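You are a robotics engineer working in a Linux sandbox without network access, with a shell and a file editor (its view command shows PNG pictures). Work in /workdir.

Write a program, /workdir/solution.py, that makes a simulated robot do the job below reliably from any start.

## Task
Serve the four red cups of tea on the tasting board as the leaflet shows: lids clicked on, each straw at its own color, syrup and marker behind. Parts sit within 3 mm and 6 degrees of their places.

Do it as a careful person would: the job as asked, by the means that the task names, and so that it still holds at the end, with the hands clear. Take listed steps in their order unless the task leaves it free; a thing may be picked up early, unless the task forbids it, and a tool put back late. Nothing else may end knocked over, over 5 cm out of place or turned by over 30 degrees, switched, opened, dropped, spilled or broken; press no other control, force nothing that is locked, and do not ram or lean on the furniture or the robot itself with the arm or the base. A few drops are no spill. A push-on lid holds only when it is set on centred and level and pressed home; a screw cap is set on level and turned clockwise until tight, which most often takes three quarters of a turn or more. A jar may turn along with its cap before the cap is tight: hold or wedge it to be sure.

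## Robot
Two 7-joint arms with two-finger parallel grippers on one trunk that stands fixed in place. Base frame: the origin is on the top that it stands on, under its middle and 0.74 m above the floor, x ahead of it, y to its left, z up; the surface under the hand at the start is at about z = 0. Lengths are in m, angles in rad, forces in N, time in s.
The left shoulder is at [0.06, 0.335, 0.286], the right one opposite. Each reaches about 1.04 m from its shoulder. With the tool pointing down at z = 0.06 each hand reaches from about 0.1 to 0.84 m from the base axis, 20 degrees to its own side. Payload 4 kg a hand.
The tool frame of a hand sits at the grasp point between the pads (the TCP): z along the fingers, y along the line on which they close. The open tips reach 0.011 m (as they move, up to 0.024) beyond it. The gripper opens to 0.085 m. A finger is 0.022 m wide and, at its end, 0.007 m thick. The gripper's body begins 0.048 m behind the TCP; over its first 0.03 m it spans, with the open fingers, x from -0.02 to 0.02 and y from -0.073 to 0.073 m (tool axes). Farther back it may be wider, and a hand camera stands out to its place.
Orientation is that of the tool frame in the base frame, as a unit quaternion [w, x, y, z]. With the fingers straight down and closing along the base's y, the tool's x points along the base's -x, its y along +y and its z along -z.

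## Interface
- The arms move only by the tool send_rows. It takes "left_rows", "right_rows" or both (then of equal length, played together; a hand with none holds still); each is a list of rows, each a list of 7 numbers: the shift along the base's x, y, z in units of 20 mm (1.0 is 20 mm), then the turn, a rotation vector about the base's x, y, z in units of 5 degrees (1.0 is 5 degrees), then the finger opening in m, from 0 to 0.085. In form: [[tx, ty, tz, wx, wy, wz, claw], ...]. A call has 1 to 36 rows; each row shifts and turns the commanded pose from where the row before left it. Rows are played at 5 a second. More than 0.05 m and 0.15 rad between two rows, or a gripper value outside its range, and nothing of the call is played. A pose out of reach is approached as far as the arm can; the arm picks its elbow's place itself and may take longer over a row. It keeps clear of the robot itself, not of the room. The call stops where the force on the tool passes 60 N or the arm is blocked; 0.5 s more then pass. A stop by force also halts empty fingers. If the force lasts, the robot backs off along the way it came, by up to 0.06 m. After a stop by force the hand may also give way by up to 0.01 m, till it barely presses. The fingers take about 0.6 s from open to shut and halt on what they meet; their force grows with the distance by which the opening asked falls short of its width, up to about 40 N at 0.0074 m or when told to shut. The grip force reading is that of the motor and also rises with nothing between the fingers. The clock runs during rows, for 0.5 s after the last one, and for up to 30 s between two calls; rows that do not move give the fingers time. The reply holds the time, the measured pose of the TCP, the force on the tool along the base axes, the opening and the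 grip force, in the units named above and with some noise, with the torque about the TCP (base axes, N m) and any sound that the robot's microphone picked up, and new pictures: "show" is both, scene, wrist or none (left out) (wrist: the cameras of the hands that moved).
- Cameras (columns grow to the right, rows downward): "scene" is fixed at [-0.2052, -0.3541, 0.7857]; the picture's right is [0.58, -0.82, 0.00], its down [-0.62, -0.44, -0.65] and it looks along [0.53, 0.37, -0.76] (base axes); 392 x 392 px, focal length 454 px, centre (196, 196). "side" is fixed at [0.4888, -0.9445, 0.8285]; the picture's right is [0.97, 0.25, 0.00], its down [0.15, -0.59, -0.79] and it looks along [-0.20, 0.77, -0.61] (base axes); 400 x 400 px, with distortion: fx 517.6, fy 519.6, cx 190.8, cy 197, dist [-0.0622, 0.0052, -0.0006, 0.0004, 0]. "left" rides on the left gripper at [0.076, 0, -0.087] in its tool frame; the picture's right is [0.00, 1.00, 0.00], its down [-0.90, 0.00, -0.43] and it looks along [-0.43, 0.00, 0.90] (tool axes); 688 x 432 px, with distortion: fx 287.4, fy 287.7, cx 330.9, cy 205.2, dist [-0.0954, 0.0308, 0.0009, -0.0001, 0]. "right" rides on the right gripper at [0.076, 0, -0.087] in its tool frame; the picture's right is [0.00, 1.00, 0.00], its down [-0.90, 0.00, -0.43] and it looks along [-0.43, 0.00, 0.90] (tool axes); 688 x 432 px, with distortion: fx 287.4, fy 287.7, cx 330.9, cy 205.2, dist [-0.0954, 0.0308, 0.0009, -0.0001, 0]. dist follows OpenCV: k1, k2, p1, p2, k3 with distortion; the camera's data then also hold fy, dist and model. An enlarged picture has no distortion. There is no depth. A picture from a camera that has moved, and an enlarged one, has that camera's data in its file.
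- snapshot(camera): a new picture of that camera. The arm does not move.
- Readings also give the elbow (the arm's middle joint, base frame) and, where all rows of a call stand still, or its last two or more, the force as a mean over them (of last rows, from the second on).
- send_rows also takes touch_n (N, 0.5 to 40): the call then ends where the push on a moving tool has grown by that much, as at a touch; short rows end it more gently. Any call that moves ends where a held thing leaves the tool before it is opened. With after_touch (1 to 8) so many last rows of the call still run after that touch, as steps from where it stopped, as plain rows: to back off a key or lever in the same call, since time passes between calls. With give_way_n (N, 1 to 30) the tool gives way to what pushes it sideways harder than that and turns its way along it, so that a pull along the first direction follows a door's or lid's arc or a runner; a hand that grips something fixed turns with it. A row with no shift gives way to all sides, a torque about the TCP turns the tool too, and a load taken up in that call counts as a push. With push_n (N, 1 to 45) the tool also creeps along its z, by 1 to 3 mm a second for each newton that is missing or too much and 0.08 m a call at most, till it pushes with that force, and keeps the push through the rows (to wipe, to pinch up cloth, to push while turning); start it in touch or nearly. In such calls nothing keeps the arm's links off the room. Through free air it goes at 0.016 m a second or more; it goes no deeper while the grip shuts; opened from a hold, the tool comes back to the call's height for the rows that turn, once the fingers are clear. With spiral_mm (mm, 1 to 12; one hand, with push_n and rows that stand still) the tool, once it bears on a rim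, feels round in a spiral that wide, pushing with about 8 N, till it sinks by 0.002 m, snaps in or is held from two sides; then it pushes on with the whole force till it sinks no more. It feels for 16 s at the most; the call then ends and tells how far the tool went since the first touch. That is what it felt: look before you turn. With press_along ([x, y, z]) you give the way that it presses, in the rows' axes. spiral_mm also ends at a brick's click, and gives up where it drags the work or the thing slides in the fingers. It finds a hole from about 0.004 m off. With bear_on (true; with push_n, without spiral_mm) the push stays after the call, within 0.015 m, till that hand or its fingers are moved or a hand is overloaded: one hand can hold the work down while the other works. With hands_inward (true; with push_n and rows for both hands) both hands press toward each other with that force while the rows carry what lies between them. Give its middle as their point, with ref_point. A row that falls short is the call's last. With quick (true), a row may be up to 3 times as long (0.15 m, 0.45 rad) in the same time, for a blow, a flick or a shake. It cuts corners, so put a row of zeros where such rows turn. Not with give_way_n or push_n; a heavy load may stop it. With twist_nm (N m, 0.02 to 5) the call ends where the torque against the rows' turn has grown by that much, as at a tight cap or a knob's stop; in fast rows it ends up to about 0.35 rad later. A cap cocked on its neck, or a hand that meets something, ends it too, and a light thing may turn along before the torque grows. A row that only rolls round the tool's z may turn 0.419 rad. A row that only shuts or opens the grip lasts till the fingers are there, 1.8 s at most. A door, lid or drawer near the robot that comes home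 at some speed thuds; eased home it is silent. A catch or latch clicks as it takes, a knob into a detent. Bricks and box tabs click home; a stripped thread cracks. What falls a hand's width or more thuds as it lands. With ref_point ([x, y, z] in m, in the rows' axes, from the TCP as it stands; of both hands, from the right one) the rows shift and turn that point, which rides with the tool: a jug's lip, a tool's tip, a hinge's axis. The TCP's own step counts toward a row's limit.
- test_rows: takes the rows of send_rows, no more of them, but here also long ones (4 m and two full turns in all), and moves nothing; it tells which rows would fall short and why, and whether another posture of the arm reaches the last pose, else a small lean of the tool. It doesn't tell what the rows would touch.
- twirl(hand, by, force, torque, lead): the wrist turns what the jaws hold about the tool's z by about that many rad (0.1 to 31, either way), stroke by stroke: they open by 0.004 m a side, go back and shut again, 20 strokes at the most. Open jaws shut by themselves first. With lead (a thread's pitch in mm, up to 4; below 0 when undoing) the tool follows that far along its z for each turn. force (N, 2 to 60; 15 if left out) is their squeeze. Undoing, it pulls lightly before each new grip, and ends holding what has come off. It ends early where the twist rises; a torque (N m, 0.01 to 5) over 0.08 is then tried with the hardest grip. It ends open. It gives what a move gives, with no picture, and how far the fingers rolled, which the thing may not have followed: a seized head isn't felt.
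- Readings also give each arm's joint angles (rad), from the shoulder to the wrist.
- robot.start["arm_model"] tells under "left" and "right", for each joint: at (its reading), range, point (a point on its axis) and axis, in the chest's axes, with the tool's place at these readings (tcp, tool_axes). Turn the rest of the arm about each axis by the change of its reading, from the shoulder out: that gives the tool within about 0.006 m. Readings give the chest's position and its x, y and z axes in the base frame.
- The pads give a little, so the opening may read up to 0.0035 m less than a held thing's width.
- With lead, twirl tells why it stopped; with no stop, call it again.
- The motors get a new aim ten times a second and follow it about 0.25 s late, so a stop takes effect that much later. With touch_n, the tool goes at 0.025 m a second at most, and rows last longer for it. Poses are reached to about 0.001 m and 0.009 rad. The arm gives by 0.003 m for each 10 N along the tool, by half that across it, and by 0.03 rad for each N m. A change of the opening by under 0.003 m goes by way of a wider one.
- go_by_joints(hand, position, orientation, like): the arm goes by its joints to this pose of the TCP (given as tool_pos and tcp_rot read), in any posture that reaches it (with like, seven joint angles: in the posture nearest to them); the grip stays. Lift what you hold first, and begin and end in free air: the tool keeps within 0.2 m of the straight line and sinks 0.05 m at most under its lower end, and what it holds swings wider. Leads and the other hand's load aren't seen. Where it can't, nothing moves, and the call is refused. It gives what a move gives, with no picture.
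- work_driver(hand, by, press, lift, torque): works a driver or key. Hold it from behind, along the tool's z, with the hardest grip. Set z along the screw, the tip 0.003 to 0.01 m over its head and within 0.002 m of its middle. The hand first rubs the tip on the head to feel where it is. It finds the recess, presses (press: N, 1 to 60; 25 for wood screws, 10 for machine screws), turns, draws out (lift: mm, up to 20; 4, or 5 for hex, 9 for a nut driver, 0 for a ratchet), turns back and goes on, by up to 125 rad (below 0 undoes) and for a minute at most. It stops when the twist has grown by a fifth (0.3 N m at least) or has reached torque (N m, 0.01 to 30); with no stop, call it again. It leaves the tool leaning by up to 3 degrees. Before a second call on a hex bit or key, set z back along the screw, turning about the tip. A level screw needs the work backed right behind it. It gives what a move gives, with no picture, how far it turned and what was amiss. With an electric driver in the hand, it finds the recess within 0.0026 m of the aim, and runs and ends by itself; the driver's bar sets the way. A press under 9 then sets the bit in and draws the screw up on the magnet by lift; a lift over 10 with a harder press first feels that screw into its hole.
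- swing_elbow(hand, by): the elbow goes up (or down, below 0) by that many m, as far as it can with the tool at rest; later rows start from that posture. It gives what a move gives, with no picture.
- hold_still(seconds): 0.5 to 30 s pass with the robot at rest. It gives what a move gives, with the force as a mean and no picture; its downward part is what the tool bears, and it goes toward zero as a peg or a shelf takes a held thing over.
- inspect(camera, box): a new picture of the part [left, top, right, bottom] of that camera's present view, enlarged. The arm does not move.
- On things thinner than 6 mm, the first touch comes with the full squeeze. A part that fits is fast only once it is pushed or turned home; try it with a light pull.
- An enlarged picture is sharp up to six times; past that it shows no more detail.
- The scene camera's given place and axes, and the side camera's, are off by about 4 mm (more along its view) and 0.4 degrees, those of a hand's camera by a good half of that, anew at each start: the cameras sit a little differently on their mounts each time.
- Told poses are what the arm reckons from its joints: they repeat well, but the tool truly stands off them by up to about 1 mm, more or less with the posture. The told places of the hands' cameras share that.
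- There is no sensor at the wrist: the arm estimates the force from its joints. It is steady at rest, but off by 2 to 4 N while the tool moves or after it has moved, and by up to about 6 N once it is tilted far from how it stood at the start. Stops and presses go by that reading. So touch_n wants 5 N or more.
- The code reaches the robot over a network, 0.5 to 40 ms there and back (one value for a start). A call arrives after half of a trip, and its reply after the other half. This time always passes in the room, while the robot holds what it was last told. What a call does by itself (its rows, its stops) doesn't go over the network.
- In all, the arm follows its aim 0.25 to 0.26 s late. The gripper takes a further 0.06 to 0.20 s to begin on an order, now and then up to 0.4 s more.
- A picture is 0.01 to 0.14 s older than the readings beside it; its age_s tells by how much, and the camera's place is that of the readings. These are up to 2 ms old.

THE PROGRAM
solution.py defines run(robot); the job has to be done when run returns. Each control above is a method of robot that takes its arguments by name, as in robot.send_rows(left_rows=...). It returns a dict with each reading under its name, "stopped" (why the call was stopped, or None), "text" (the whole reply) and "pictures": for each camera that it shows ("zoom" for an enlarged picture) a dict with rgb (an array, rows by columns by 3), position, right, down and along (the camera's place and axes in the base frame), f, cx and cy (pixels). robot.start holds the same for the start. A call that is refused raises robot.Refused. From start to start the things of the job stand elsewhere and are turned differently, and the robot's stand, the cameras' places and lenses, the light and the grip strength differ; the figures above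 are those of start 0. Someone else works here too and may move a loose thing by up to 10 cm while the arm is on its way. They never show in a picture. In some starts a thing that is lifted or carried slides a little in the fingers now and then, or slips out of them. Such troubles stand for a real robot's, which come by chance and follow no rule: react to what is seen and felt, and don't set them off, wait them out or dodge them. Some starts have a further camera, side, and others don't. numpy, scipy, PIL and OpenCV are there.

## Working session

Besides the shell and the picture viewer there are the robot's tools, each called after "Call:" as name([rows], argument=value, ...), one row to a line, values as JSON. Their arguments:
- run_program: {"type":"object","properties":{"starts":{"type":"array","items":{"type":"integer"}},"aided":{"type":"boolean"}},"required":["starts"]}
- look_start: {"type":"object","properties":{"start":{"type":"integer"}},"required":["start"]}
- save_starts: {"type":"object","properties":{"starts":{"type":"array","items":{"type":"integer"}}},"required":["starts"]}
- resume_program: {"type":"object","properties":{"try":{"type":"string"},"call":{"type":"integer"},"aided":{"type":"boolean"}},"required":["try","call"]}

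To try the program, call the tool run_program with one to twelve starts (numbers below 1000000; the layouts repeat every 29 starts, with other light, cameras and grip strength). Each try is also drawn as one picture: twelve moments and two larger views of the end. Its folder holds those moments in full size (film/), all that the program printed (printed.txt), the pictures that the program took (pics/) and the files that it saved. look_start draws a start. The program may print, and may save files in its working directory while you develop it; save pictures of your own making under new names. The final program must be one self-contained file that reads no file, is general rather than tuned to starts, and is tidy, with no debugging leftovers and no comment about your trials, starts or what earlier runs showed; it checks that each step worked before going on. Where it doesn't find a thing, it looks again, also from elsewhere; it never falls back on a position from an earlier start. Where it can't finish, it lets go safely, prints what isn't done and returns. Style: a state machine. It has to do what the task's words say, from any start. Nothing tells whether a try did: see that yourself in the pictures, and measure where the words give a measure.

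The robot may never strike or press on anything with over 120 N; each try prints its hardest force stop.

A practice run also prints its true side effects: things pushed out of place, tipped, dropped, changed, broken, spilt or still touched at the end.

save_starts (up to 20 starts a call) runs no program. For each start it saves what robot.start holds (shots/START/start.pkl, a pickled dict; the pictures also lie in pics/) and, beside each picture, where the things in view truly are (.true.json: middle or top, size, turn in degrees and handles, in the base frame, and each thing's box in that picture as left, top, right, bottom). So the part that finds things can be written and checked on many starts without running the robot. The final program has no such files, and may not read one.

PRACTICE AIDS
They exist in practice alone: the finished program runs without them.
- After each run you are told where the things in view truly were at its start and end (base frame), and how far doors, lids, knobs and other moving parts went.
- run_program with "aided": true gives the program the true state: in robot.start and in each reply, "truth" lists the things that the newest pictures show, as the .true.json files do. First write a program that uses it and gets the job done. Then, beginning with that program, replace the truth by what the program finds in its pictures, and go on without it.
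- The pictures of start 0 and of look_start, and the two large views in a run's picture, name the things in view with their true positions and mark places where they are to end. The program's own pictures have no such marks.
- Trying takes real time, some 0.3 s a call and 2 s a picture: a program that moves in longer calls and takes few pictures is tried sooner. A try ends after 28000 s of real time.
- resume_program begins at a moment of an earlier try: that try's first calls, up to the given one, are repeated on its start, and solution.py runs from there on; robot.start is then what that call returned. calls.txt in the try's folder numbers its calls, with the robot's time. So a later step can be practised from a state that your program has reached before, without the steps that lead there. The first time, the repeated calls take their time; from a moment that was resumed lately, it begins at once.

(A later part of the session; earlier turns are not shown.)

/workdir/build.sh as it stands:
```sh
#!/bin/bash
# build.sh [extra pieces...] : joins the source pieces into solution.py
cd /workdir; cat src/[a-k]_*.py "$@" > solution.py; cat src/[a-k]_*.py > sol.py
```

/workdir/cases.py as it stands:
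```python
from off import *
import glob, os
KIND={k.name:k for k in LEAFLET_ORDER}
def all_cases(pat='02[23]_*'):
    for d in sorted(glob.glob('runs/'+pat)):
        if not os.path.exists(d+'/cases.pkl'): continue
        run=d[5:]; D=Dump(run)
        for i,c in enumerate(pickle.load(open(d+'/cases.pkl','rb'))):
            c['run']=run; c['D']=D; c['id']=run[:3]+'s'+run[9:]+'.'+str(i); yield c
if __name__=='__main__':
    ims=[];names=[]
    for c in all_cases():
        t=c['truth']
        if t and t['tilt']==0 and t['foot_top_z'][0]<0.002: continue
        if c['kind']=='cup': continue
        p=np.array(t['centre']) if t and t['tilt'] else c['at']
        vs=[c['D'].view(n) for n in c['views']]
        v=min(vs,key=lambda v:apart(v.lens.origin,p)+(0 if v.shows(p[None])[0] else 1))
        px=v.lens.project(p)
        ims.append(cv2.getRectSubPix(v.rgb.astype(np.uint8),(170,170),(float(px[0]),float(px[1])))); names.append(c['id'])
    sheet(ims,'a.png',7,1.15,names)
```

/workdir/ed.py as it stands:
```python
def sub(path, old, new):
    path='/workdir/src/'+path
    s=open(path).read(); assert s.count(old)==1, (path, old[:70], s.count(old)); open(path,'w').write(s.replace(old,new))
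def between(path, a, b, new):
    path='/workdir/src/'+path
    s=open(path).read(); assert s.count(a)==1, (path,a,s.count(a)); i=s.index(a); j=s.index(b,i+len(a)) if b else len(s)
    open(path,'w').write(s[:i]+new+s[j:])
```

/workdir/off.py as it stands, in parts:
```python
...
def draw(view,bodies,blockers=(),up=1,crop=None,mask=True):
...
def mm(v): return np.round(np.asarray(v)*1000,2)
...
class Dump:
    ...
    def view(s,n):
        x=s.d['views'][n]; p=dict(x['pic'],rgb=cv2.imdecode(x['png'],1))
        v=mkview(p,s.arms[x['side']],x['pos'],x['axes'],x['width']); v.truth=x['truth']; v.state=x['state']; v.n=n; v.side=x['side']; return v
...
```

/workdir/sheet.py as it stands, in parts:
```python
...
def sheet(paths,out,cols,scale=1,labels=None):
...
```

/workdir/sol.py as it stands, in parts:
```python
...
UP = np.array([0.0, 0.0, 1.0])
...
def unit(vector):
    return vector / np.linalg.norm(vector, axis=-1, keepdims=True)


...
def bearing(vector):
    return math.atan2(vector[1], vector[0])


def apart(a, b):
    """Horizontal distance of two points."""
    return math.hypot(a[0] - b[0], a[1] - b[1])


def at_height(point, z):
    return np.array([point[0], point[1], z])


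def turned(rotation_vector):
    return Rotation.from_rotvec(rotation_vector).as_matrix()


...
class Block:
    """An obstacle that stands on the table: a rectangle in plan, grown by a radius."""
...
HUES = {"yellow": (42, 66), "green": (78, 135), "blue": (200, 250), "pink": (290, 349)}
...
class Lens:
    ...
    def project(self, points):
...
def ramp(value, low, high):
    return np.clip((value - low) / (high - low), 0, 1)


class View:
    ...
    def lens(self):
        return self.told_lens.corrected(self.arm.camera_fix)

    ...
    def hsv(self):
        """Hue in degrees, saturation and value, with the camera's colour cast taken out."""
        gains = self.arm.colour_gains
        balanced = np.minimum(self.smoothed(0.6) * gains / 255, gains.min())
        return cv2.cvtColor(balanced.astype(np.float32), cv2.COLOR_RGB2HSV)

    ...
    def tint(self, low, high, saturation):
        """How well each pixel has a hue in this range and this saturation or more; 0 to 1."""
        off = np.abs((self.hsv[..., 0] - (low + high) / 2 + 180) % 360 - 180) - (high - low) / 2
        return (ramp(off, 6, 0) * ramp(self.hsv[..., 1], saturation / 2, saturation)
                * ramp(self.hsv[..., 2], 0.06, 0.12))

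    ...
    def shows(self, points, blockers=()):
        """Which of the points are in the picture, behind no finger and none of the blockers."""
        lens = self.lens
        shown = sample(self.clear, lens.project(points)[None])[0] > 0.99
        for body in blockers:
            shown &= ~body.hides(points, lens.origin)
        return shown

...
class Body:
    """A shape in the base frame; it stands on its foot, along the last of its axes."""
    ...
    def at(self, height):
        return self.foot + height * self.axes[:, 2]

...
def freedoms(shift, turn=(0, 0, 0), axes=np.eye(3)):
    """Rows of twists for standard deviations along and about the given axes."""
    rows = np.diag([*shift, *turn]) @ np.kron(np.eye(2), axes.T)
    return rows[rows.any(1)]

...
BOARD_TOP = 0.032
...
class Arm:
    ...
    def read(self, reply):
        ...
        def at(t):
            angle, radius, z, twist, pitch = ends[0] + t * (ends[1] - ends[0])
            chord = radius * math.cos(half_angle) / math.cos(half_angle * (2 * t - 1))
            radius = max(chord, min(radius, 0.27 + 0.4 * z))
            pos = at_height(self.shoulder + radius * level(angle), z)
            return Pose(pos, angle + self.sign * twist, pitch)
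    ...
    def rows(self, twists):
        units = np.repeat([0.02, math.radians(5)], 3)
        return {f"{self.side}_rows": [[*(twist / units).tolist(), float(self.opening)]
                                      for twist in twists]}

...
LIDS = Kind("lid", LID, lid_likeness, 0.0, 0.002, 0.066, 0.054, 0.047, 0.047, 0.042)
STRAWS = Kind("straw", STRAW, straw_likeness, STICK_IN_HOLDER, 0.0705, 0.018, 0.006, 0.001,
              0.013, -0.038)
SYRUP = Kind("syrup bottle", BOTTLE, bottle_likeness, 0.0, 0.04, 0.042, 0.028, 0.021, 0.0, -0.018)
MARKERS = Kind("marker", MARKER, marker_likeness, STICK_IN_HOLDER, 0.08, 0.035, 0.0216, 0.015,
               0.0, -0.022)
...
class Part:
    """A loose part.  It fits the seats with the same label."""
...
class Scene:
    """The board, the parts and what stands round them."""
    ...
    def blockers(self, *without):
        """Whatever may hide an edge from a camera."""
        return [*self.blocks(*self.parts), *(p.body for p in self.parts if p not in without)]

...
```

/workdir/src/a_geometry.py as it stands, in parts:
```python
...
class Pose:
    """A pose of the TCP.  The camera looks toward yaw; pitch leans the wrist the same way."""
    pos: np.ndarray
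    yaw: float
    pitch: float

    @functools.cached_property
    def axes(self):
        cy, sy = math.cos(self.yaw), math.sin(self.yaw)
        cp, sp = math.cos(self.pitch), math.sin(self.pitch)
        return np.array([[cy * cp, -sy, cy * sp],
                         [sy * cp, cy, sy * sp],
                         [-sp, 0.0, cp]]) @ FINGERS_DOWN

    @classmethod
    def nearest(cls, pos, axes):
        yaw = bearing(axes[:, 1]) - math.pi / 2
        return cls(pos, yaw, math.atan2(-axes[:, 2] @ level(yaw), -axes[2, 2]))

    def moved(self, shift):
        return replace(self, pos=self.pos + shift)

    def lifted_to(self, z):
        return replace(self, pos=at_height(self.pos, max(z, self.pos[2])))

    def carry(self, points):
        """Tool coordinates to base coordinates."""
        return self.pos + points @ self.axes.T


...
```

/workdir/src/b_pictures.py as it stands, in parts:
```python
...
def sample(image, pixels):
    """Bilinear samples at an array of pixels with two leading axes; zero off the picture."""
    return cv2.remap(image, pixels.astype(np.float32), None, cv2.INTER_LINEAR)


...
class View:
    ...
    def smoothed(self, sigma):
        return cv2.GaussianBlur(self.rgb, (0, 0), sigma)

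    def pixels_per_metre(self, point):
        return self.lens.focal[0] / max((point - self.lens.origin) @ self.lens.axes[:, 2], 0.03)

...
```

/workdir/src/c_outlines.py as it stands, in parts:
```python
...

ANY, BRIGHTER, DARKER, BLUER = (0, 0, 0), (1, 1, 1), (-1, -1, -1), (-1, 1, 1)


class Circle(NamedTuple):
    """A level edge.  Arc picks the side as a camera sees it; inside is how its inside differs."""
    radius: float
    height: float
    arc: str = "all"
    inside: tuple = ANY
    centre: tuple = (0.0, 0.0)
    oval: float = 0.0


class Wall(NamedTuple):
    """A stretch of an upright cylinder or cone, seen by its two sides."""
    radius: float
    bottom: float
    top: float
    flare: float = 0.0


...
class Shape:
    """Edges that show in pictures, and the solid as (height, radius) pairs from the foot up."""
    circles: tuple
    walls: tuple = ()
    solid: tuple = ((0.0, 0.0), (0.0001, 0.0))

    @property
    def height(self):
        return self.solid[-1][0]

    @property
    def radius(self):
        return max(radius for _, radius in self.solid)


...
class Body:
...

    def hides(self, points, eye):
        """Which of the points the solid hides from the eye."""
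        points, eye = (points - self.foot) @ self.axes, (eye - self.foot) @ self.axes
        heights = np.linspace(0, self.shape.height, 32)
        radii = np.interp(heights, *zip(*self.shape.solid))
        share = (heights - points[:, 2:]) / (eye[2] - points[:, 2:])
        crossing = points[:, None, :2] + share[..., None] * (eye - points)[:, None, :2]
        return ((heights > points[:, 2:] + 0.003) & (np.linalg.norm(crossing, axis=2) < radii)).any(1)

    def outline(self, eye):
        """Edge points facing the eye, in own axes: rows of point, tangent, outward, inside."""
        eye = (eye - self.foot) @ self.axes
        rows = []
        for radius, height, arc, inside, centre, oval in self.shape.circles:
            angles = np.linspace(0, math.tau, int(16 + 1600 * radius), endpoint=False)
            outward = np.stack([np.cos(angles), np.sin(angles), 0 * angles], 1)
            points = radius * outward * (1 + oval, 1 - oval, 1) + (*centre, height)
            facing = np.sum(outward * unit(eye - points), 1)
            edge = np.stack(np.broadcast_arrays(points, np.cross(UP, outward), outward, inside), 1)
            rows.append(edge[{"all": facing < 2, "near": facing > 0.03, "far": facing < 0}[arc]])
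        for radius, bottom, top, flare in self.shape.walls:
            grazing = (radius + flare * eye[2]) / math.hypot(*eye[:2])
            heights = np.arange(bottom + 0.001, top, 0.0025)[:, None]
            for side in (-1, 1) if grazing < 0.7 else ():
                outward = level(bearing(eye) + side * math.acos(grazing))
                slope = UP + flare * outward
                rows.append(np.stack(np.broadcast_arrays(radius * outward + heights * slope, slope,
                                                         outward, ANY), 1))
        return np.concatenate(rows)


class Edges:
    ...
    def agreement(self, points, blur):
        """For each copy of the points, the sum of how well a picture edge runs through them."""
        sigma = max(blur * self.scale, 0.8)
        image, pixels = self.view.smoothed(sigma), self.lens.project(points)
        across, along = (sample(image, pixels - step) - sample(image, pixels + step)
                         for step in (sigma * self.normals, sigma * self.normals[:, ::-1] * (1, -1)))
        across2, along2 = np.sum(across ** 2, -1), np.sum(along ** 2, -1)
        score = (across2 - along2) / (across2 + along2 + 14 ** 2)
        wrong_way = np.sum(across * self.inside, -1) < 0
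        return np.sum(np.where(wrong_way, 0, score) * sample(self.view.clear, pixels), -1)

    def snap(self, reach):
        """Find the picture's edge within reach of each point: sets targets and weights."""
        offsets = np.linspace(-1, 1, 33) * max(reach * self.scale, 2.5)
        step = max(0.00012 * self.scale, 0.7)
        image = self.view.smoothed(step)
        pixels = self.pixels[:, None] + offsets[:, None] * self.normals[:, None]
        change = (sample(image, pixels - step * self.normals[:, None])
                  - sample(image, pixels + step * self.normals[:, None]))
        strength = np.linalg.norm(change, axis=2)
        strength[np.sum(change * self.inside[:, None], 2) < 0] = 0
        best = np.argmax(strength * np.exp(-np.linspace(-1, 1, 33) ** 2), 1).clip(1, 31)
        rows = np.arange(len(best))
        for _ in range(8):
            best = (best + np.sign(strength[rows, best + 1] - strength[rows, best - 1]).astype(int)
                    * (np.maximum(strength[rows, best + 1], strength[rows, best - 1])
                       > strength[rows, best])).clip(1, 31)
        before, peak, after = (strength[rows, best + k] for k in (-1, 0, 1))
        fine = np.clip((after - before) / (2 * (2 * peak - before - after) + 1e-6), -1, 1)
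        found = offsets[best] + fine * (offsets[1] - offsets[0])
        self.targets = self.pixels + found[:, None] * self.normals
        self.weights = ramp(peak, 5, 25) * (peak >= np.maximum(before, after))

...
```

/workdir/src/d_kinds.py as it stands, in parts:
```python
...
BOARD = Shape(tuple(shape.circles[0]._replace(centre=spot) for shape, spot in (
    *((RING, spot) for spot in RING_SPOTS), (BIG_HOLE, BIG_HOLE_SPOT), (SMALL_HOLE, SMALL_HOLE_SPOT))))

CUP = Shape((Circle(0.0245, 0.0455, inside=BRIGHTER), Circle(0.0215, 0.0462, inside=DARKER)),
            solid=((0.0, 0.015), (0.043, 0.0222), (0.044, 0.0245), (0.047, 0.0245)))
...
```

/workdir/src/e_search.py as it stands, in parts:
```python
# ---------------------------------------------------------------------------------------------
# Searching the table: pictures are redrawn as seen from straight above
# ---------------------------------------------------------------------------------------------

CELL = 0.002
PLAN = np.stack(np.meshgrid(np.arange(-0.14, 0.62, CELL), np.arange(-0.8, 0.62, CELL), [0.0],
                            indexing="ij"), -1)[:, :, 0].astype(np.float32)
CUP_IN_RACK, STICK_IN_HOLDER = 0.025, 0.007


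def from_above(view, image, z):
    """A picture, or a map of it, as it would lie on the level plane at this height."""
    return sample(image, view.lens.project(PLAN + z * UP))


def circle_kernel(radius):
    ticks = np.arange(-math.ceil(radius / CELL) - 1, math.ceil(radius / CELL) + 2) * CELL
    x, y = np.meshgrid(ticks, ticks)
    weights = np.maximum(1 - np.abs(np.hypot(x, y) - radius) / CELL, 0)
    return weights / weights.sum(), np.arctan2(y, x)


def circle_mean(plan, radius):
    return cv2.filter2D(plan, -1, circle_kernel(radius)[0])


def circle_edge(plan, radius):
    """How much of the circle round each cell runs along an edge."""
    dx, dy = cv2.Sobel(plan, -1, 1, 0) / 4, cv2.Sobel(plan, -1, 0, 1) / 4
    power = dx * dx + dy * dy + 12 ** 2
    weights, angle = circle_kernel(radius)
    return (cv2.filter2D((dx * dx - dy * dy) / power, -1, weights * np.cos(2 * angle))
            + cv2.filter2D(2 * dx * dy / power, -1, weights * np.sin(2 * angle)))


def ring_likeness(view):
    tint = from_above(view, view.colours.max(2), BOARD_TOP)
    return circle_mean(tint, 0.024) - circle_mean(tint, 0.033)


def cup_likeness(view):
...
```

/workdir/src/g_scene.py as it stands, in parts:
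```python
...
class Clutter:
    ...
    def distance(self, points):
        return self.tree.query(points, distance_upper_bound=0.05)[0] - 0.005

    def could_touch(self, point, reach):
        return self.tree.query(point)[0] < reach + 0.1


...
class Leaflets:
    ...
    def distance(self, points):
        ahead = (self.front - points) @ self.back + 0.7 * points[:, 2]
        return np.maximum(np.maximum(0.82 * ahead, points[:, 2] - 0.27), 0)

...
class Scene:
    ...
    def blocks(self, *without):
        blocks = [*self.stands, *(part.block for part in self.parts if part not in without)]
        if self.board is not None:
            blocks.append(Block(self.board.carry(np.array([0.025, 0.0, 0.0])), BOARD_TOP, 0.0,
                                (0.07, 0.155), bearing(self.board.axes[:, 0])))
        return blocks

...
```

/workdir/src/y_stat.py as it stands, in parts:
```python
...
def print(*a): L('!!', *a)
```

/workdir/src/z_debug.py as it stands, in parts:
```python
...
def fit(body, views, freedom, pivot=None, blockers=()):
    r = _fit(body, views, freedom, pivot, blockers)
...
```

View /workdir/a.png

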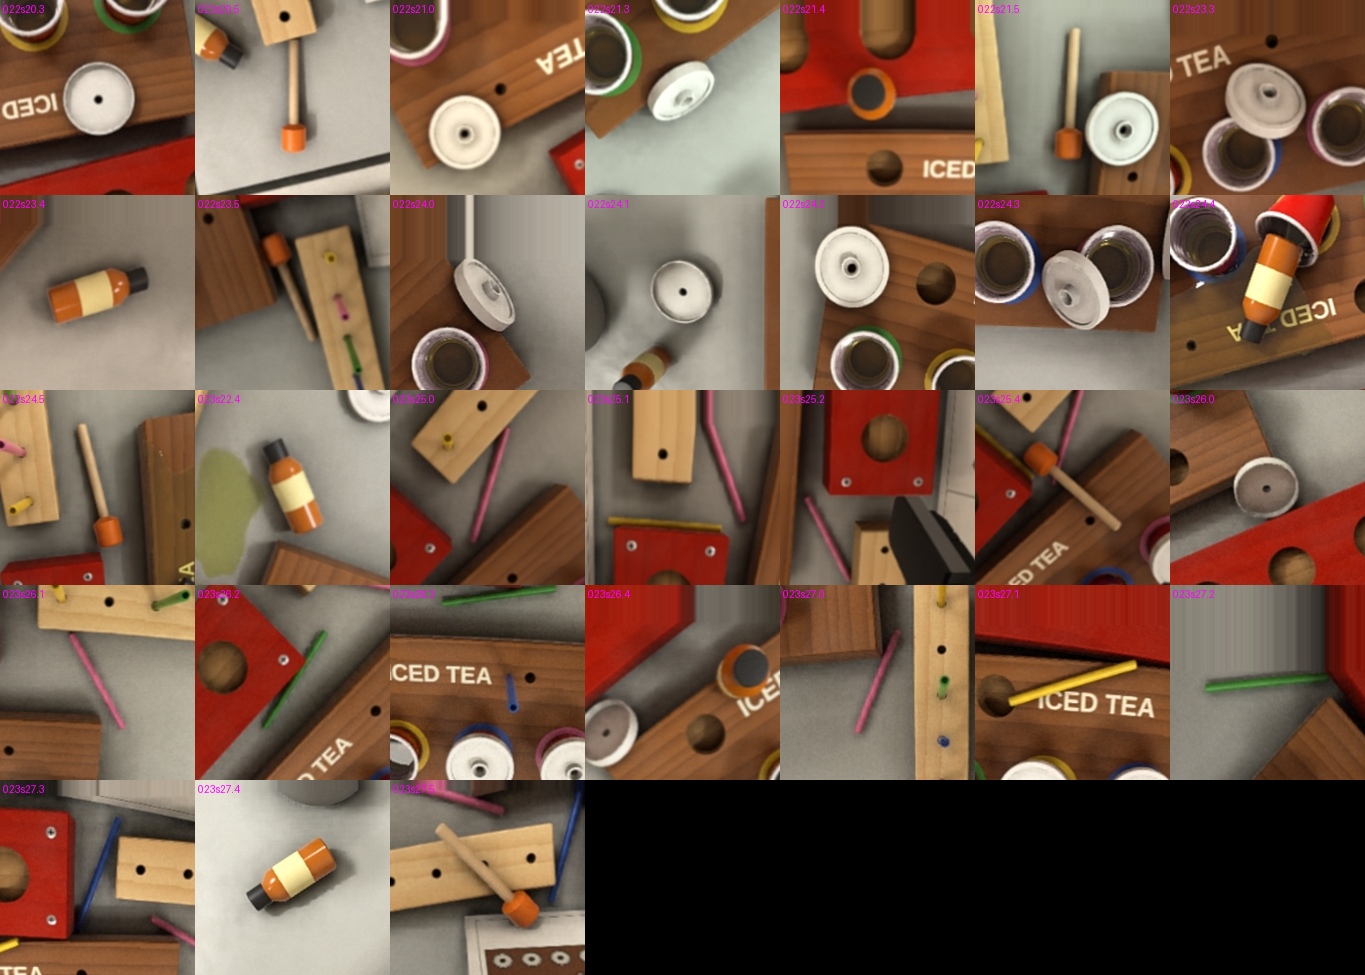

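```bash
cd /workdir && cp -r src src_021 && cat > t8.py <<'EOF'
from cases import *
ims=[]
for c in all_cases('023_start27'):
    sc=pickle.loads(c['scene'])
    print([t['size'] for t in c['D'].view(2).truth if 'board' in t['name']], sc['stands'][:2])
    foot,axes=sc['board']
    blocks=[Block(**b) for b in sc['stands'][:2]]+[Block(foot+axes@[0.025,0,0],BOARD_TOP,0,(0.07,0.155),bearing(axes[:,0]))]
    for n in (2,6):
        v=c['D'].view(n); im=cv2.resize(v.rgb.astype(np.uint8),None,fx=2,fy=2,interpolation=cv2.INTER_CUBIC)
        for b in blocks:
            cs=np.array([(1,1),(1,-1),(-1,-1),(-1,1),(1,1)])*b.half_size
            pts=np.concatenate([np.linspace(p,q,30) for p,q in zip(cs,cs[1:])])
            P=at_height(b.centre,b.top)+np.c_[pts,0*pts[:,0]]@turned(b.yaw*UP).T
            for p in v.lens.project(P): cv2.circle(im,tuple(np.round(((p+0.5)*2-0.5)*16).astype(int).tolist()),14,(0,255,255),-1,cv2.LINE_AA,4)
        ims.append(im[:760])
    break
sheet(ims[:1],'a.png',1,1,['2','6'])
EOF
python3 t8.py
```

```text
[[0.31, 0.14, 0.032]] [{'centre': array([0.38361693, 0.10326904, 0.02713717]), 'top': 0.038, 'radius': 0.0, 'half_size': (0.044, 0.16), 'yaw': 0.005098423731371149}, {'centre': array([ 0.39467239, -0.17880755,  0.00702721]), 'top': 0.028, 'radius': 0.0, 'half_size': (0.023, 0.09), 'yaw': 0.005462036864929409}]
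```

View /workdir/a.png

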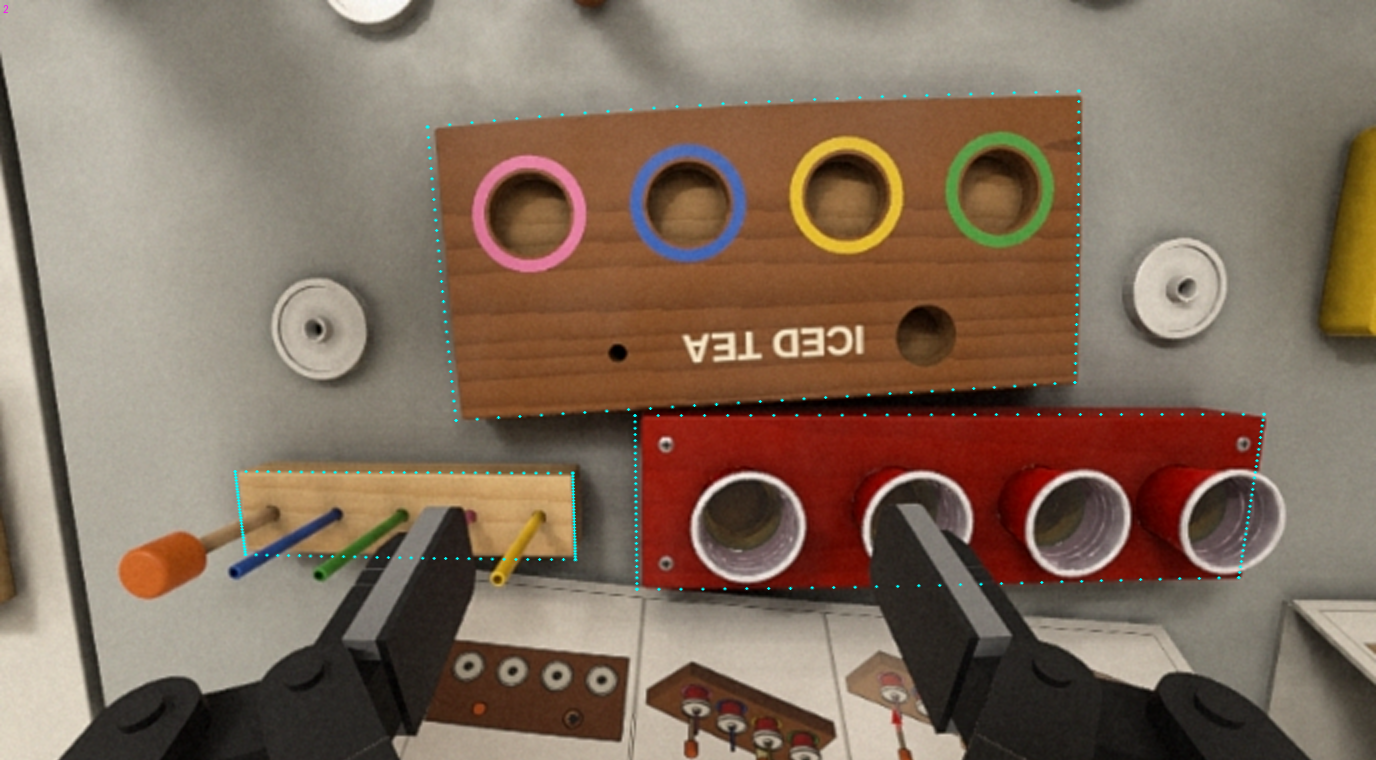

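```bash
cd /workdir && cat > e1.py <<'EOF'
from ed import *
# --- geometry
sub('a_geometry.py','''    """A pose of the TCP.  The camera looks toward yaw; pitch leans the wrist the same way."""
    pos: np.ndarray
    yaw: float
    pitch: float
''','''    """A pose of the TCP.  The camera looks toward yaw; pitch leans the wrist the same way."""
    pos: np.ndarray
    yaw: float
    pitch: float
''')
between('a_geometry.py','''    def hides(self, points, eye):
        """Points inside the block''','    def could_touch','''    def hides(self, points, eye):
        """Which of the points lie behind the block or down in one of its holes."""
        share = (self.top - 0.002 - points[:, 2:]) / (eye[2] - points[:, 2:])
        return (share[:, 0] > 0) & np.any([self.distance(points + part * share * (eye - points)) == 0
                                           for part in (0.0, 0.5, 1.0)], axis=0)

''')
# --- outlines
between('c_outlines.py','ANY, BRIGHTER','class Wall','''ANY, BRIGHTER, DARKER, BLUER = (0, 0, 0), (1, 1, 1), (-1, -1, -1), (-1, 1, 1)

# The arc of a circle that counts for an eye above it, and for one below it.
ON_TOP, UNDERNEATH = ("all", "none"), ("none", "all")
TOP_RIM, BOTTOM_RIM = ("all", "near"), ("near", "all")
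TOP_END, BOTTOM_END = ("far", "near"), ("near", "far")
BAND = ("near", "near")


class Circle(NamedTuple):
    """An edge round a shape's axis; inside is how its inside differs from its outside."""
    radius: float
    height: float
    arcs: tuple = ON_TOP
    inside: tuple = ANY
    centre: tuple = (0.0, 0.0)
    oval: float = 0.0


''')
sub('c_outlines.py','''    solid: tuple = ((0.0, 0.0), (0.0001, 0.0))

''','''    solid: tuple = ((0.0, 0.0), (0.0001, 0.0))
    hollow_up_to: float = 0.0

''')
between('c_outlines.py','''        heights = np.linspace(0, self.shape.height, 32)''','''    def outline(''','''        heights = np.linspace(self.shape.hollow_up_to, self.shape.height, 32)
        radii = np.interp(heights, *zip(*self.shape.solid))
        share = (heights - points[:, 2:]) / (eye[2] - points[:, 2:])
        crossing = points[:, None, :2] + share[..., None] * (eye - points)[:, None, :2]
        return ((share > 0) & (np.abs(heights - points[:, 2:]) > 0.003)
                & (np.linalg.norm(crossing, axis=2) < radii)).any(1)

''')
sub('c_outlines.py','for radius, height, arc, inside, centre, oval in','for radius, height, arcs, inside, centre, oval in')
sub('c_outlines.py','''            rows.append(edge[{"all": facing < 2, "near": facing > 0.03, "far": facing < 0}[arc]])
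''','''            counts = {"all": facing < 2, "near": facing > 0.03, "far": facing < 0, "none": facing > 2}
            rows.append(edge[counts[arcs[int(eye[2] < height)]]])
''')
between('c_outlines.py','''        sigma = max(blur * self.scale, 0.8)
        image, pixels''','    def snap(','''        return self.view.edges_at(self.lens.project(points), self.normals, self.inside,
                                  blur * self.scale).sum(-1)

''')
sub('b_pictures.py','''    def pixels_per_metre(''','''    def edges_at(self, pixels, normals, inside, blur):
        """How well edges cross the normals at the pixels, with the right side inside; -1 to 1."""
        sigma = max(blur, 0.8)
        image = self.smoothed(sigma)
        across, along = (sample(image, pixels - sigma * step) - sample(image, pixels + sigma * step)
                         for step in (normals, normals[..., ::-1] * (1, -1)))
        across2, along2 = np.sum(across ** 2, -1), np.sum(along ** 2, -1)
        score = (across2 - along2) / (across2 + along2 + 14 ** 2)
        return np.where(np.sum(across * inside, -1) < 0, 0, score) * sample(self.clear, pixels)

    def pixels_per_metre(''')
between('d_kinds.py','CUP = Shape((Circle(0.0245',None,'''CUP = Shape((Circle(0.0245, 0.0455, ON_TOP, BRIGHTER), Circle(0.0215, 0.0462, ON_TOP, DARKER)),
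            solid=((0.0, 0.015), (0.043, 0.0222), (0.044, 0.0245), (0.047, 0.0245)))
PINCHED_CUP = Shape((*(rim._replace(oval=0.02) for rim in CUP.circles),
                     Circle(0.0155, 0.0005, BOTTOM_END)),
                    (Wall(0.0155, 0.001, 0.025, flare=0.15),), CUP.solid)
LID = Shape((Circle(0.0266, 0.0, BOTTOM_RIM), Circle(0.0266, 0.009, TOP_RIM), Circle(0.023, 0.009),
             Circle(0.0053, 0.013, ON_TOP, DARKER), Circle(0.0248, 0.0, UNDERNEATH),
             Circle(0.0035, 0.006, UNDERNEATH, DARKER)),
            solid=((0.0, 0.0266), (0.008, 0.0266), (0.0085, 0.0067), (0.013, 0.0067)),
            hollow_up_to=0.006)
STRAW = Shape((Circle(0.00295, 0.0005, BOTTOM_END), Circle(0.003, 0.0948, TOP_END)),
              (Wall(0.00295, 0.001, 0.095),), ((0.0, 0.003), (0.095, 0.003)))
BOTTLE = Shape((Circle(0.014, 0.002, BOTTOM_END), Circle(0.014, 0.0224, BAND),
                Circle(0.014, 0.0463, BAND), Circle(0.009, 0.0611, BAND),
                Circle(0.0089, 0.0753, TOP_END, DARKER)),
               (Wall(0.014, 0.002, 0.053), Wall(0.0089, 0.063, 0.075)),
               ((0.0, 0.014), (0.053, 0.014), (0.0615, 0.009), (0.076, 0.009)))
MARKER = Shape((Circle(0.004, 0.002, BOTTOM_END), Circle(0.0109, 0.079, BOTTOM_END),
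                Circle(0.0107, 0.0981, TOP_END)),
               (Wall(0.004, 0.003, 0.075), Wall(0.0109, 0.079, 0.098)),
               ((0.0, 0.004), (0.075, 0.004), (0.079, 0.011), (0.1, 0.011)))

''')
sub('g_scene.py','np.array([0.025, 0.0, 0.0])','np.array([0.026, 0.0, 0.0])')
EOF
python3 e1.py; ./build.sh src/z_debug.py; cat > t8.py <<'EOF'
from cases import *
ims=[]
for c in all_cases():
    if c['id'] in ('022s20.3','022s24.1','023s26.0'):
        t=c['truth']; p=np.array(t['centre']); print(t)
        for n in c['views']:
            v=c['D'].view(n); px=v.lens.project(p)
            ims.append(cv2.resize(cv2.getRectSubPix(v.rgb.astype(np.uint8),(80,80),(float(px[0]),float(px[1]))),None,fx=3,fy=3,interpolation=cv2.INTER_CUBIC))
sheet(ims,'a.png',5,1,[str(i) for i in range(9)])
EOF
python3 t8.py
```

```text
{'name': 'cup lid', 'centre': [0.294, 0.075, 0.035], 'size': [0.054, 0.053, 0.013], 'yaw': -78.0, 'tilt': 180, 'foot_top_z': [0.028, 0.041]}
{'name': 'cup lid', 'centre': [0.129, 0.021, 0.007], 'size': [0.054, 0.053, 0.013], 'yaw': 33.0, 'tilt': 180, 'foot_top_z': [0.0, 0.013]}
{'name': 'cup lid', 'centre': [0.363, 0.098, 0.02], 'size': [0.054, 0.053, 0.013], 'yaw': 81.0, 'tilt': 138, 'foot_top_z': [-0.007, 0.046]}
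```

View /workdir/a.png

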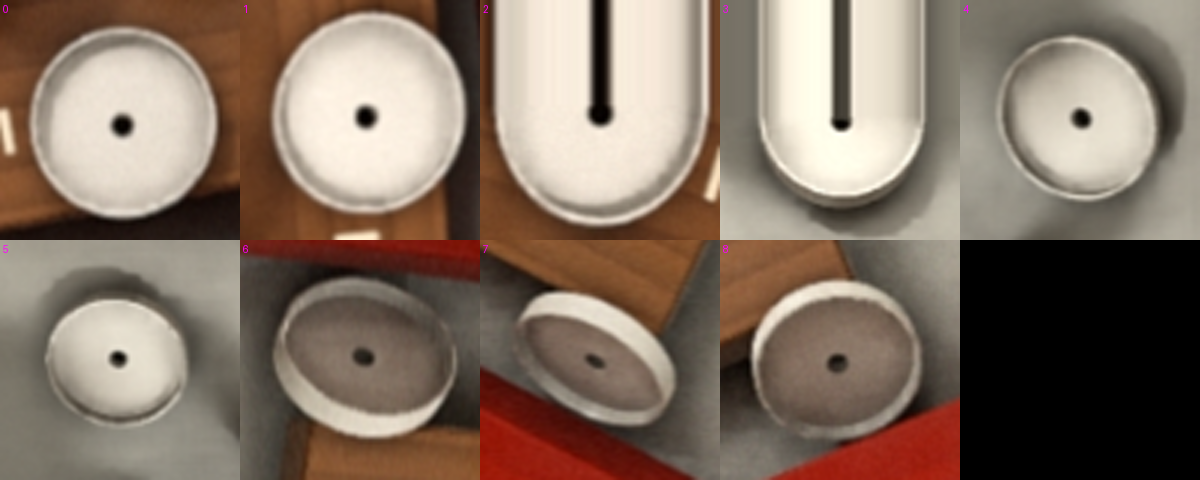

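```bash
cd /workdir && cat > e1.py <<'EOF'
from ed import *
sub('d_kinds.py','''Circle(0.0248, 0.0, UNDERNEATH),
             Circle(0.0035, 0.006, UNDERNEATH, DARKER)),''','''Circle(0.0255, 0.0075, ("none", "far")),
             Circle(0.0033, 0.0075, UNDERNEATH, DARKER)),''')
s=open('src/e_search.py').read()
s=s.rstrip('\n')+'''


# ---------------------------------------------------------------------------------------------
# Finding a part that has fallen and may lie in any way
# ---------------------------------------------------------------------------------------------

def standing_out(image, sigma):
    return np.maximum(image - cv2.GaussianBlur(image, (0, 0), sigma), 0)


def lid_marks(view, _):
    """Marks are maps of a picture, each with the heights at which the part's axis shows it."""
    grey = cv2.GaussianBlur(view.hsv[..., 2], (0, 0), 1.2)
    dot = 1 - grey / (cv2.morphologyEx(grey, cv2.MORPH_CLOSE, np.ones((13, 13))) + 0.01)
    plain = 1 - ramp(cv2.blur(view.hsv[..., 1] * view.hsv[..., 2], (19, 19)), 0.1, 0.2)
    return [(cv2.dilate(ramp(dot, 0.0, 0.4), np.ones((3, 3))) * plain, [0.0095])]


def straw_marks(view, colour):
    streak = ramp(standing_out(view.tint(*HUES[colour], 0.26), 7), 0.0, 0.4)
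    return [(streak, np.linspace(0.004, 0.091, 9))]


def bottle_marks(view, _):
    brown = view.tint(12, 36, 0.6)
    dark = (1 - ramp(view.hsv[..., 2], 0.3, 0.5)) * (1 - brown)
    return [(view.tint(36, 75, 0.14) * ramp(view.hsv[..., 2], 0.3, 0.5), [0.03, 0.039]),
            (brown, [0.01, 0.052]), (dark, [0.07])]


def marker_marks(view, _):
    return [(standing_out(view.tint(12, 30, 0.75), 20), [0.084, 0.094]),
            (view.tint(20, 50, 0.2), [0.01, 0.035, 0.06])]


def axes_facing(directions, toward):
    """Axes with these directions as their last, and their first turned toward a point of view."""
    beside = unit(np.cross(directions, toward))
    return np.stack([np.cross(beside, directions), beside, directions], -1)


class Sweep:
    """Tries out a great many poses of a shape against some views, and breeds the best."""

    def __init__(self, shape, views, marks):
        self.shape, self.views, self.marks = shape, views, marks
        self.anchor = np.mean(marks[0][0][1])
        outlines = (Body(shape, np.zeros(3)).outline(np.array([1.0, 0.0, z])) for z in (-0.7, 0.7))
        self.outlines = np.stack([rows[np.linspace(0, len(rows) - 1, 48).astype(int)]
                                  for rows in outlines])
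        self.outlines[:, :, 0] -= self.anchor * UP

    def seeds(self, points, count):
        """The points at which most views show the first mark."""
        shown = np.array([view.shows(points) for view in self.views])
        marked = np.array([sample(marks[0][0], view.lens.project(points)[None])[0]
                           for view, marks in zip(self.views, self.marks)])
        scores = np.sum(shown * marked, 0) / (shown.sum(0) + 1)
        return points[np.argsort(-scores)[:count]]

    def scores(self, points, directions, blur):
        """How well the shape shows with its anchor at the points and its axis in the directions."""
        total = weights = 0
        for view, marks in zip(self.views, self.marks):
            lens = view.lens
            paint = 1
            for image, heights in marks:
                spots = points[:, None] + np.subtract(heights, self.anchor)[:, None] * directions[:, None]
                paint = paint * sample(image, lens.project(spots)).mean(1)
            toward = lens.origin - points
            outline = self.outlines[(np.sum(directions * toward, 1) > 0).astype(int)]
            axes = axes_facing(directions, toward).transpose(0, 2, 1)
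            pixels, aside, outside = (
                lens.project(points[:, None] + (outline[:, :, 0] + step) @ axes)
                for step in (0, 0.001 * outline[:, :, 1], 0.001 * outline[:, :, 2]))
            normals = unit((aside - pixels)[..., ::-1] * (1, -1))
            normals *= np.sign(np.sum(normals * (outside - pixels), -1))[..., None]
            edges = view.edges_at(pixels, normals, outline[:, :, 3],
                                  blur * view.pixels_per_metre(points.mean(0)))
            shown = view.shows(points)
            total = total + shown * (0.5 * paint ** (1 / len(marks)) + edges.mean(1))
            weights = weights + shown
        return total / (weights + 1)

    def best(self, seeds, count):
        """The likeliest bodies that have their anchor near one of the seeds."""
        random = np.random.default_rng(0)
        points = random.choice(seeds, 30000)
        directions = unit(random.normal(size=points.shape))
        for spread, kinds in ((1.0, 100), (0.6, 40), (0.35, 20), (0.2, count)):
            order = np.argsort(-self.scores(points, directions, 0.002 * spread))
            cells = np.round(np.c_[points / 0.02, directions / 0.5])[order]
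            chosen = order[np.sort(np.unique(cells, axis=0, return_index=True)[1])[:kinds]]
            parents = points[chosen], directions[chosen]
            points, directions = (np.repeat(values, 8000 // kinds, 0) for values in parents)
            shift, turn = random.normal(size=(2, *points.shape)) * spread
            along = np.sum(shift * directions, 1, keepdims=True) * directions
            points = points + 0.002 * shift + 0.05 * self.shape.height * along
            directions = unit(directions + 0.003 / max(self.shape.height / 2, self.shape.radius) * turn)
        return [Body(self.shape, point - self.anchor * direction, axes_facing(direction, (1, 0.1, 0.01)))
                for point, direction in zip(*parents)]

'''
open('src/e_search.py','w').write(s)
EOF
python3 e1.py; ./build.sh src/z_debug.py; cat > t9.py <<'EOF'
from cases import *
import sys, time
MARKS={LIDS:lid_marks,STRAWS:straw_marks,SYRUP:bottle_marks,MARKERS:marker_marks}
def scene_of(c):
    sc=pickle.loads(c['scene']); S=Scene(); S.board=Body(BOARD,*sc['board']); S.stands=[Block(**b) for b in sc['stands'][:2]]
    S.parts=[Part(KIND[k],Body(KIND[k].shape,f,a),l) for k,l,f,a in sc['parts']]
    return S
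def find(c):
    kind=KIND[c['kind']]; S=scene_of(c); vs=[c['D'].view(n) for n in c['views']]
    sw=Sweep(kind.shape,vs,[MARKS[kind](v,c['label']) for v in vs])
    ticks=np.arange(-0.2,0.2,0.003)
    pts=np.stack(np.meshgrid(ticks,ticks,np.arange(0.003,0.13,0.004)),-1).reshape(-1,3)+at_height(c['at'],0)
    seeds=[]
    for ch in np.array_split(pts,len(pts)//30000+1):
        ch=ch[np.all([b.distance(ch)>0 for b in S.blocks()],0)]
        seeds.append(sw.seeds(ch,500))
    seeds=sw.seeds(np.concatenate(seeds),500)
    fits=[fit(b,vs,freedoms((0.001,0.001,0.002),(0.03,0.03,0),b.axes),b.at(kind.shape.height/2),S.blockers()) for b in sw.best(seeds,5)]
    return vs,seeds,fits,S
if __name__=='__main__':
    ims=[];names=[]
    for c in all_cases():
        if c['kind']=='cup' or not any(a in c['kind']+c['id'] for a in sys.argv[1:]): continue
        t0=time.process_time(); vs,seeds,fits,S=find(c); t=c['truth']
        b=max(fits,key=lambda f:f.support).body; mid=b.at(b.shape.height/2)
        print(c['id'],c['kind'][:6],'%.0fs'%(time.process_time()-t0),[round(float(f.support),2) for f in fits],'err',np.round(mm(mid-t['centre'])) if t else None,'lean',round(math.degrees(b.lean)),t and t['tilt'])
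        v=min(vs,key=lambda v:apart(v.lens.origin,mid)+(0 if v.shows(mid[None])[0] else 1))
        ims.append(draw(v,[b],S.blockers(),up=1.5,crop=190,mask=False)); names.append(c['id'])
    sheet(ims,'a.png',7,1,names)
EOF
python3 t9.py lid straw bottle marker
```

```text
022s20.0 lid 5s [0.85, 0.86, 0.85, 0.86, 0.85] err [-1.  1.  4.] lean 172 0
022s20.1 lid 5s [0.78, 0.8, 0.81, 0.8, 0.81] err [-1. -0. -2.] lean 168 0
022s20.2 lid 5s [0.84, 0.84, 0.83, 0.83, 0.84] err [1. 0. 3.] lean 170 0
022s20.3 lid 4s [0.82, 0.82, 0.81, 0.75, 0.77] err [1. 0. 3.] lean 176 180
022s20.4 syrup  4s [0.69, 0.69, 0.68, 0.68, 0.67] err [ 61. 216. -25.] lean 89 0
022s20.5 marker 5s [0.27, 0.26, 0.28, 0.33, 0.27] err [-69.  91. -15.] lean 16 85
022s21.0 lid 4s [0.9, 0.85, 0.84, 0.85, 0.85] err [0. 0. 3.] lean 172 0
022s21.1 lid 5s [0.87, 0.87, 0.85, 0.86, 0.84] err [ 1. -1. -1.] lean 169 0
022s21.2 lid 5s [0.92, 0.92, 0.92, 0.92, 0.88] err [1. 0. 3.] lean 169 0
022s21.3 lid 5s [0.82, 0.65, 0.65, 0.66, 0.63] err [-42. 126. -17.] lean 169 61
022s21.4 syrup  5s [0.13, 0.14, 0.16, 0.16, 0.2] err [-111.  -44.  -38.] lean 44 0
022s21.5 marker 5s [0.72, 0.71, 0.71, 0.71, 0.69] err [ 2. -1.  7.] lean 96 85
022s23.0 lid 5s [0.84, 0.84, 0.84, 0.84, 0.84] err [-0.  0.  3.] lean 170 0
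022s23.1 lid 5s [0.88, 0.88, 0.85, 0.82, 0.8] err [-1.  1.  4.] lean 175 0
022s23.2 lid 5s [0.86, 0.86, 0.87, 0.85, 0.87] err [-1.  1.  4.] lean 175 0
022s23.3 lid 4s [0.66, 0.66, 0.66, 0.66, 0.51] err [-0.  0.  1.] lean 43 43
022s23.4 syrup  4s [0.71, 0.71, 0.7, 0.7, 0.42] err [ 0. -0. -1.] lean 90 90
022s23.5 marker 4s [0.14, 0.21, 0.13, 0.19, 0.38] err [ 30.  39. -30.] lean 47 85
022s24.0 lid 4s [0.72, 0.73, 0.75, 0.72, 0.65] err [-127.  -65.  -21.] lean 2 63
022s24.1 lid 4s [0.79, 0.78, 0.81, 0.8, 0.68] err [-0.  0.  1.] lean 170 180
022s24.2 lid 4s [0.93, 0.93, 0.87, 0.85, 0.85] err [-0.  0.  4.] lean 178 0
022s24.3 lid 4s [0.79, 0.79, 0.79, 0.66, 0.68] err [-108.  161.  -48.] lean 179 53
022s24.4 syrup  4s [0.75, 0.76, 0.73, 0.74, 0.74] err [-1.  0.  1.] lean 98 98
022s24.5 marker 4s [0.75, 0.75, 0.7, 0.7, 0.73] err [ 1. -0.  6.] lean 94 85
023s22.4 syrup  4s [0.64, 0.64, 0.64, 0.64, 0.64] err [ 0.  1. -1.] lean 92 90
023s25.0 straw 4s [0.74, 0.74, 0.73, 0.71, 0.74] err [-1. -1.  3.] lean 92 90
023s25.1 straw 4s [0.6, 0.7, 0.6, 0.73, 0.75] err [-154.  237.  -13.] lean 145 0
023s25.2 straw 4s [0.8, 0.8, 0.8, 0.8, 0.8] err [-102.  169.   28.] lean 84 90
023s25.3 syrup  4s [0.26, 0.3, 0.29, 0.3, 0.3] err [ -15. -144.  -21.] lean 129 0
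023s25.4 marker 4s [0.76, 0.64, 0.64, 0.62, 0.63] err [ 1. -2.  5.] lean 122 120
023s26.0 lid 4s [0.73, 0.74, 0.66, 0.65, 0.66] err [ 1. -1.  1.] lean 139 138
023s26.1 straw 4s [0.72, 0.72, 0.71, 0.71, 0.71] err [-0. -1.  0.] lean 91 90
023s26.2 straw 4s [0.61, 0.63, 0.61, 0.6, 0.61] err [ 1. -1.  2.] lean 86 90
023s26.3 straw 4s [0.81, 0.81, 0.77, 0.65, 0.74] err [-1. -0. -1.] lean 0 0
023s26.4 syrup  5s [0.02, 0.03, 0.04, 0.05, 0.02] err [-68.  15. -40.] lean 69 0
023s27.0 straw 5s [0.67, 0.68, 0.67, 0.67, 0.63] err [-0.  0.  2.] lean 94 90
023s27.1 straw 4s [0.84, 0.84, 0.85, 0.85, 0.86] err [-0. -0. -1.] lean 100 90
023s27.2 straw 4s [0.59, 0.59, 0.54, 0.59, 0.54] err [-22.  16.   3.] lean 148 90
023s27.3 straw 4s [0.57, 0.54, 0.56, 0.53, 0.53] err [ 6. -0. -8.] lean 128 90
023s27.4 syrup  5s [0.72, 0.72, 0.72, 0.71, 0.71] err [-0. -2.  2.] lean 90 90
023s27.5 marker 5s [0.66, 0.63, 0.64, 0.59, 0.65] err [-1.  0.  1.] lean 105 108
```

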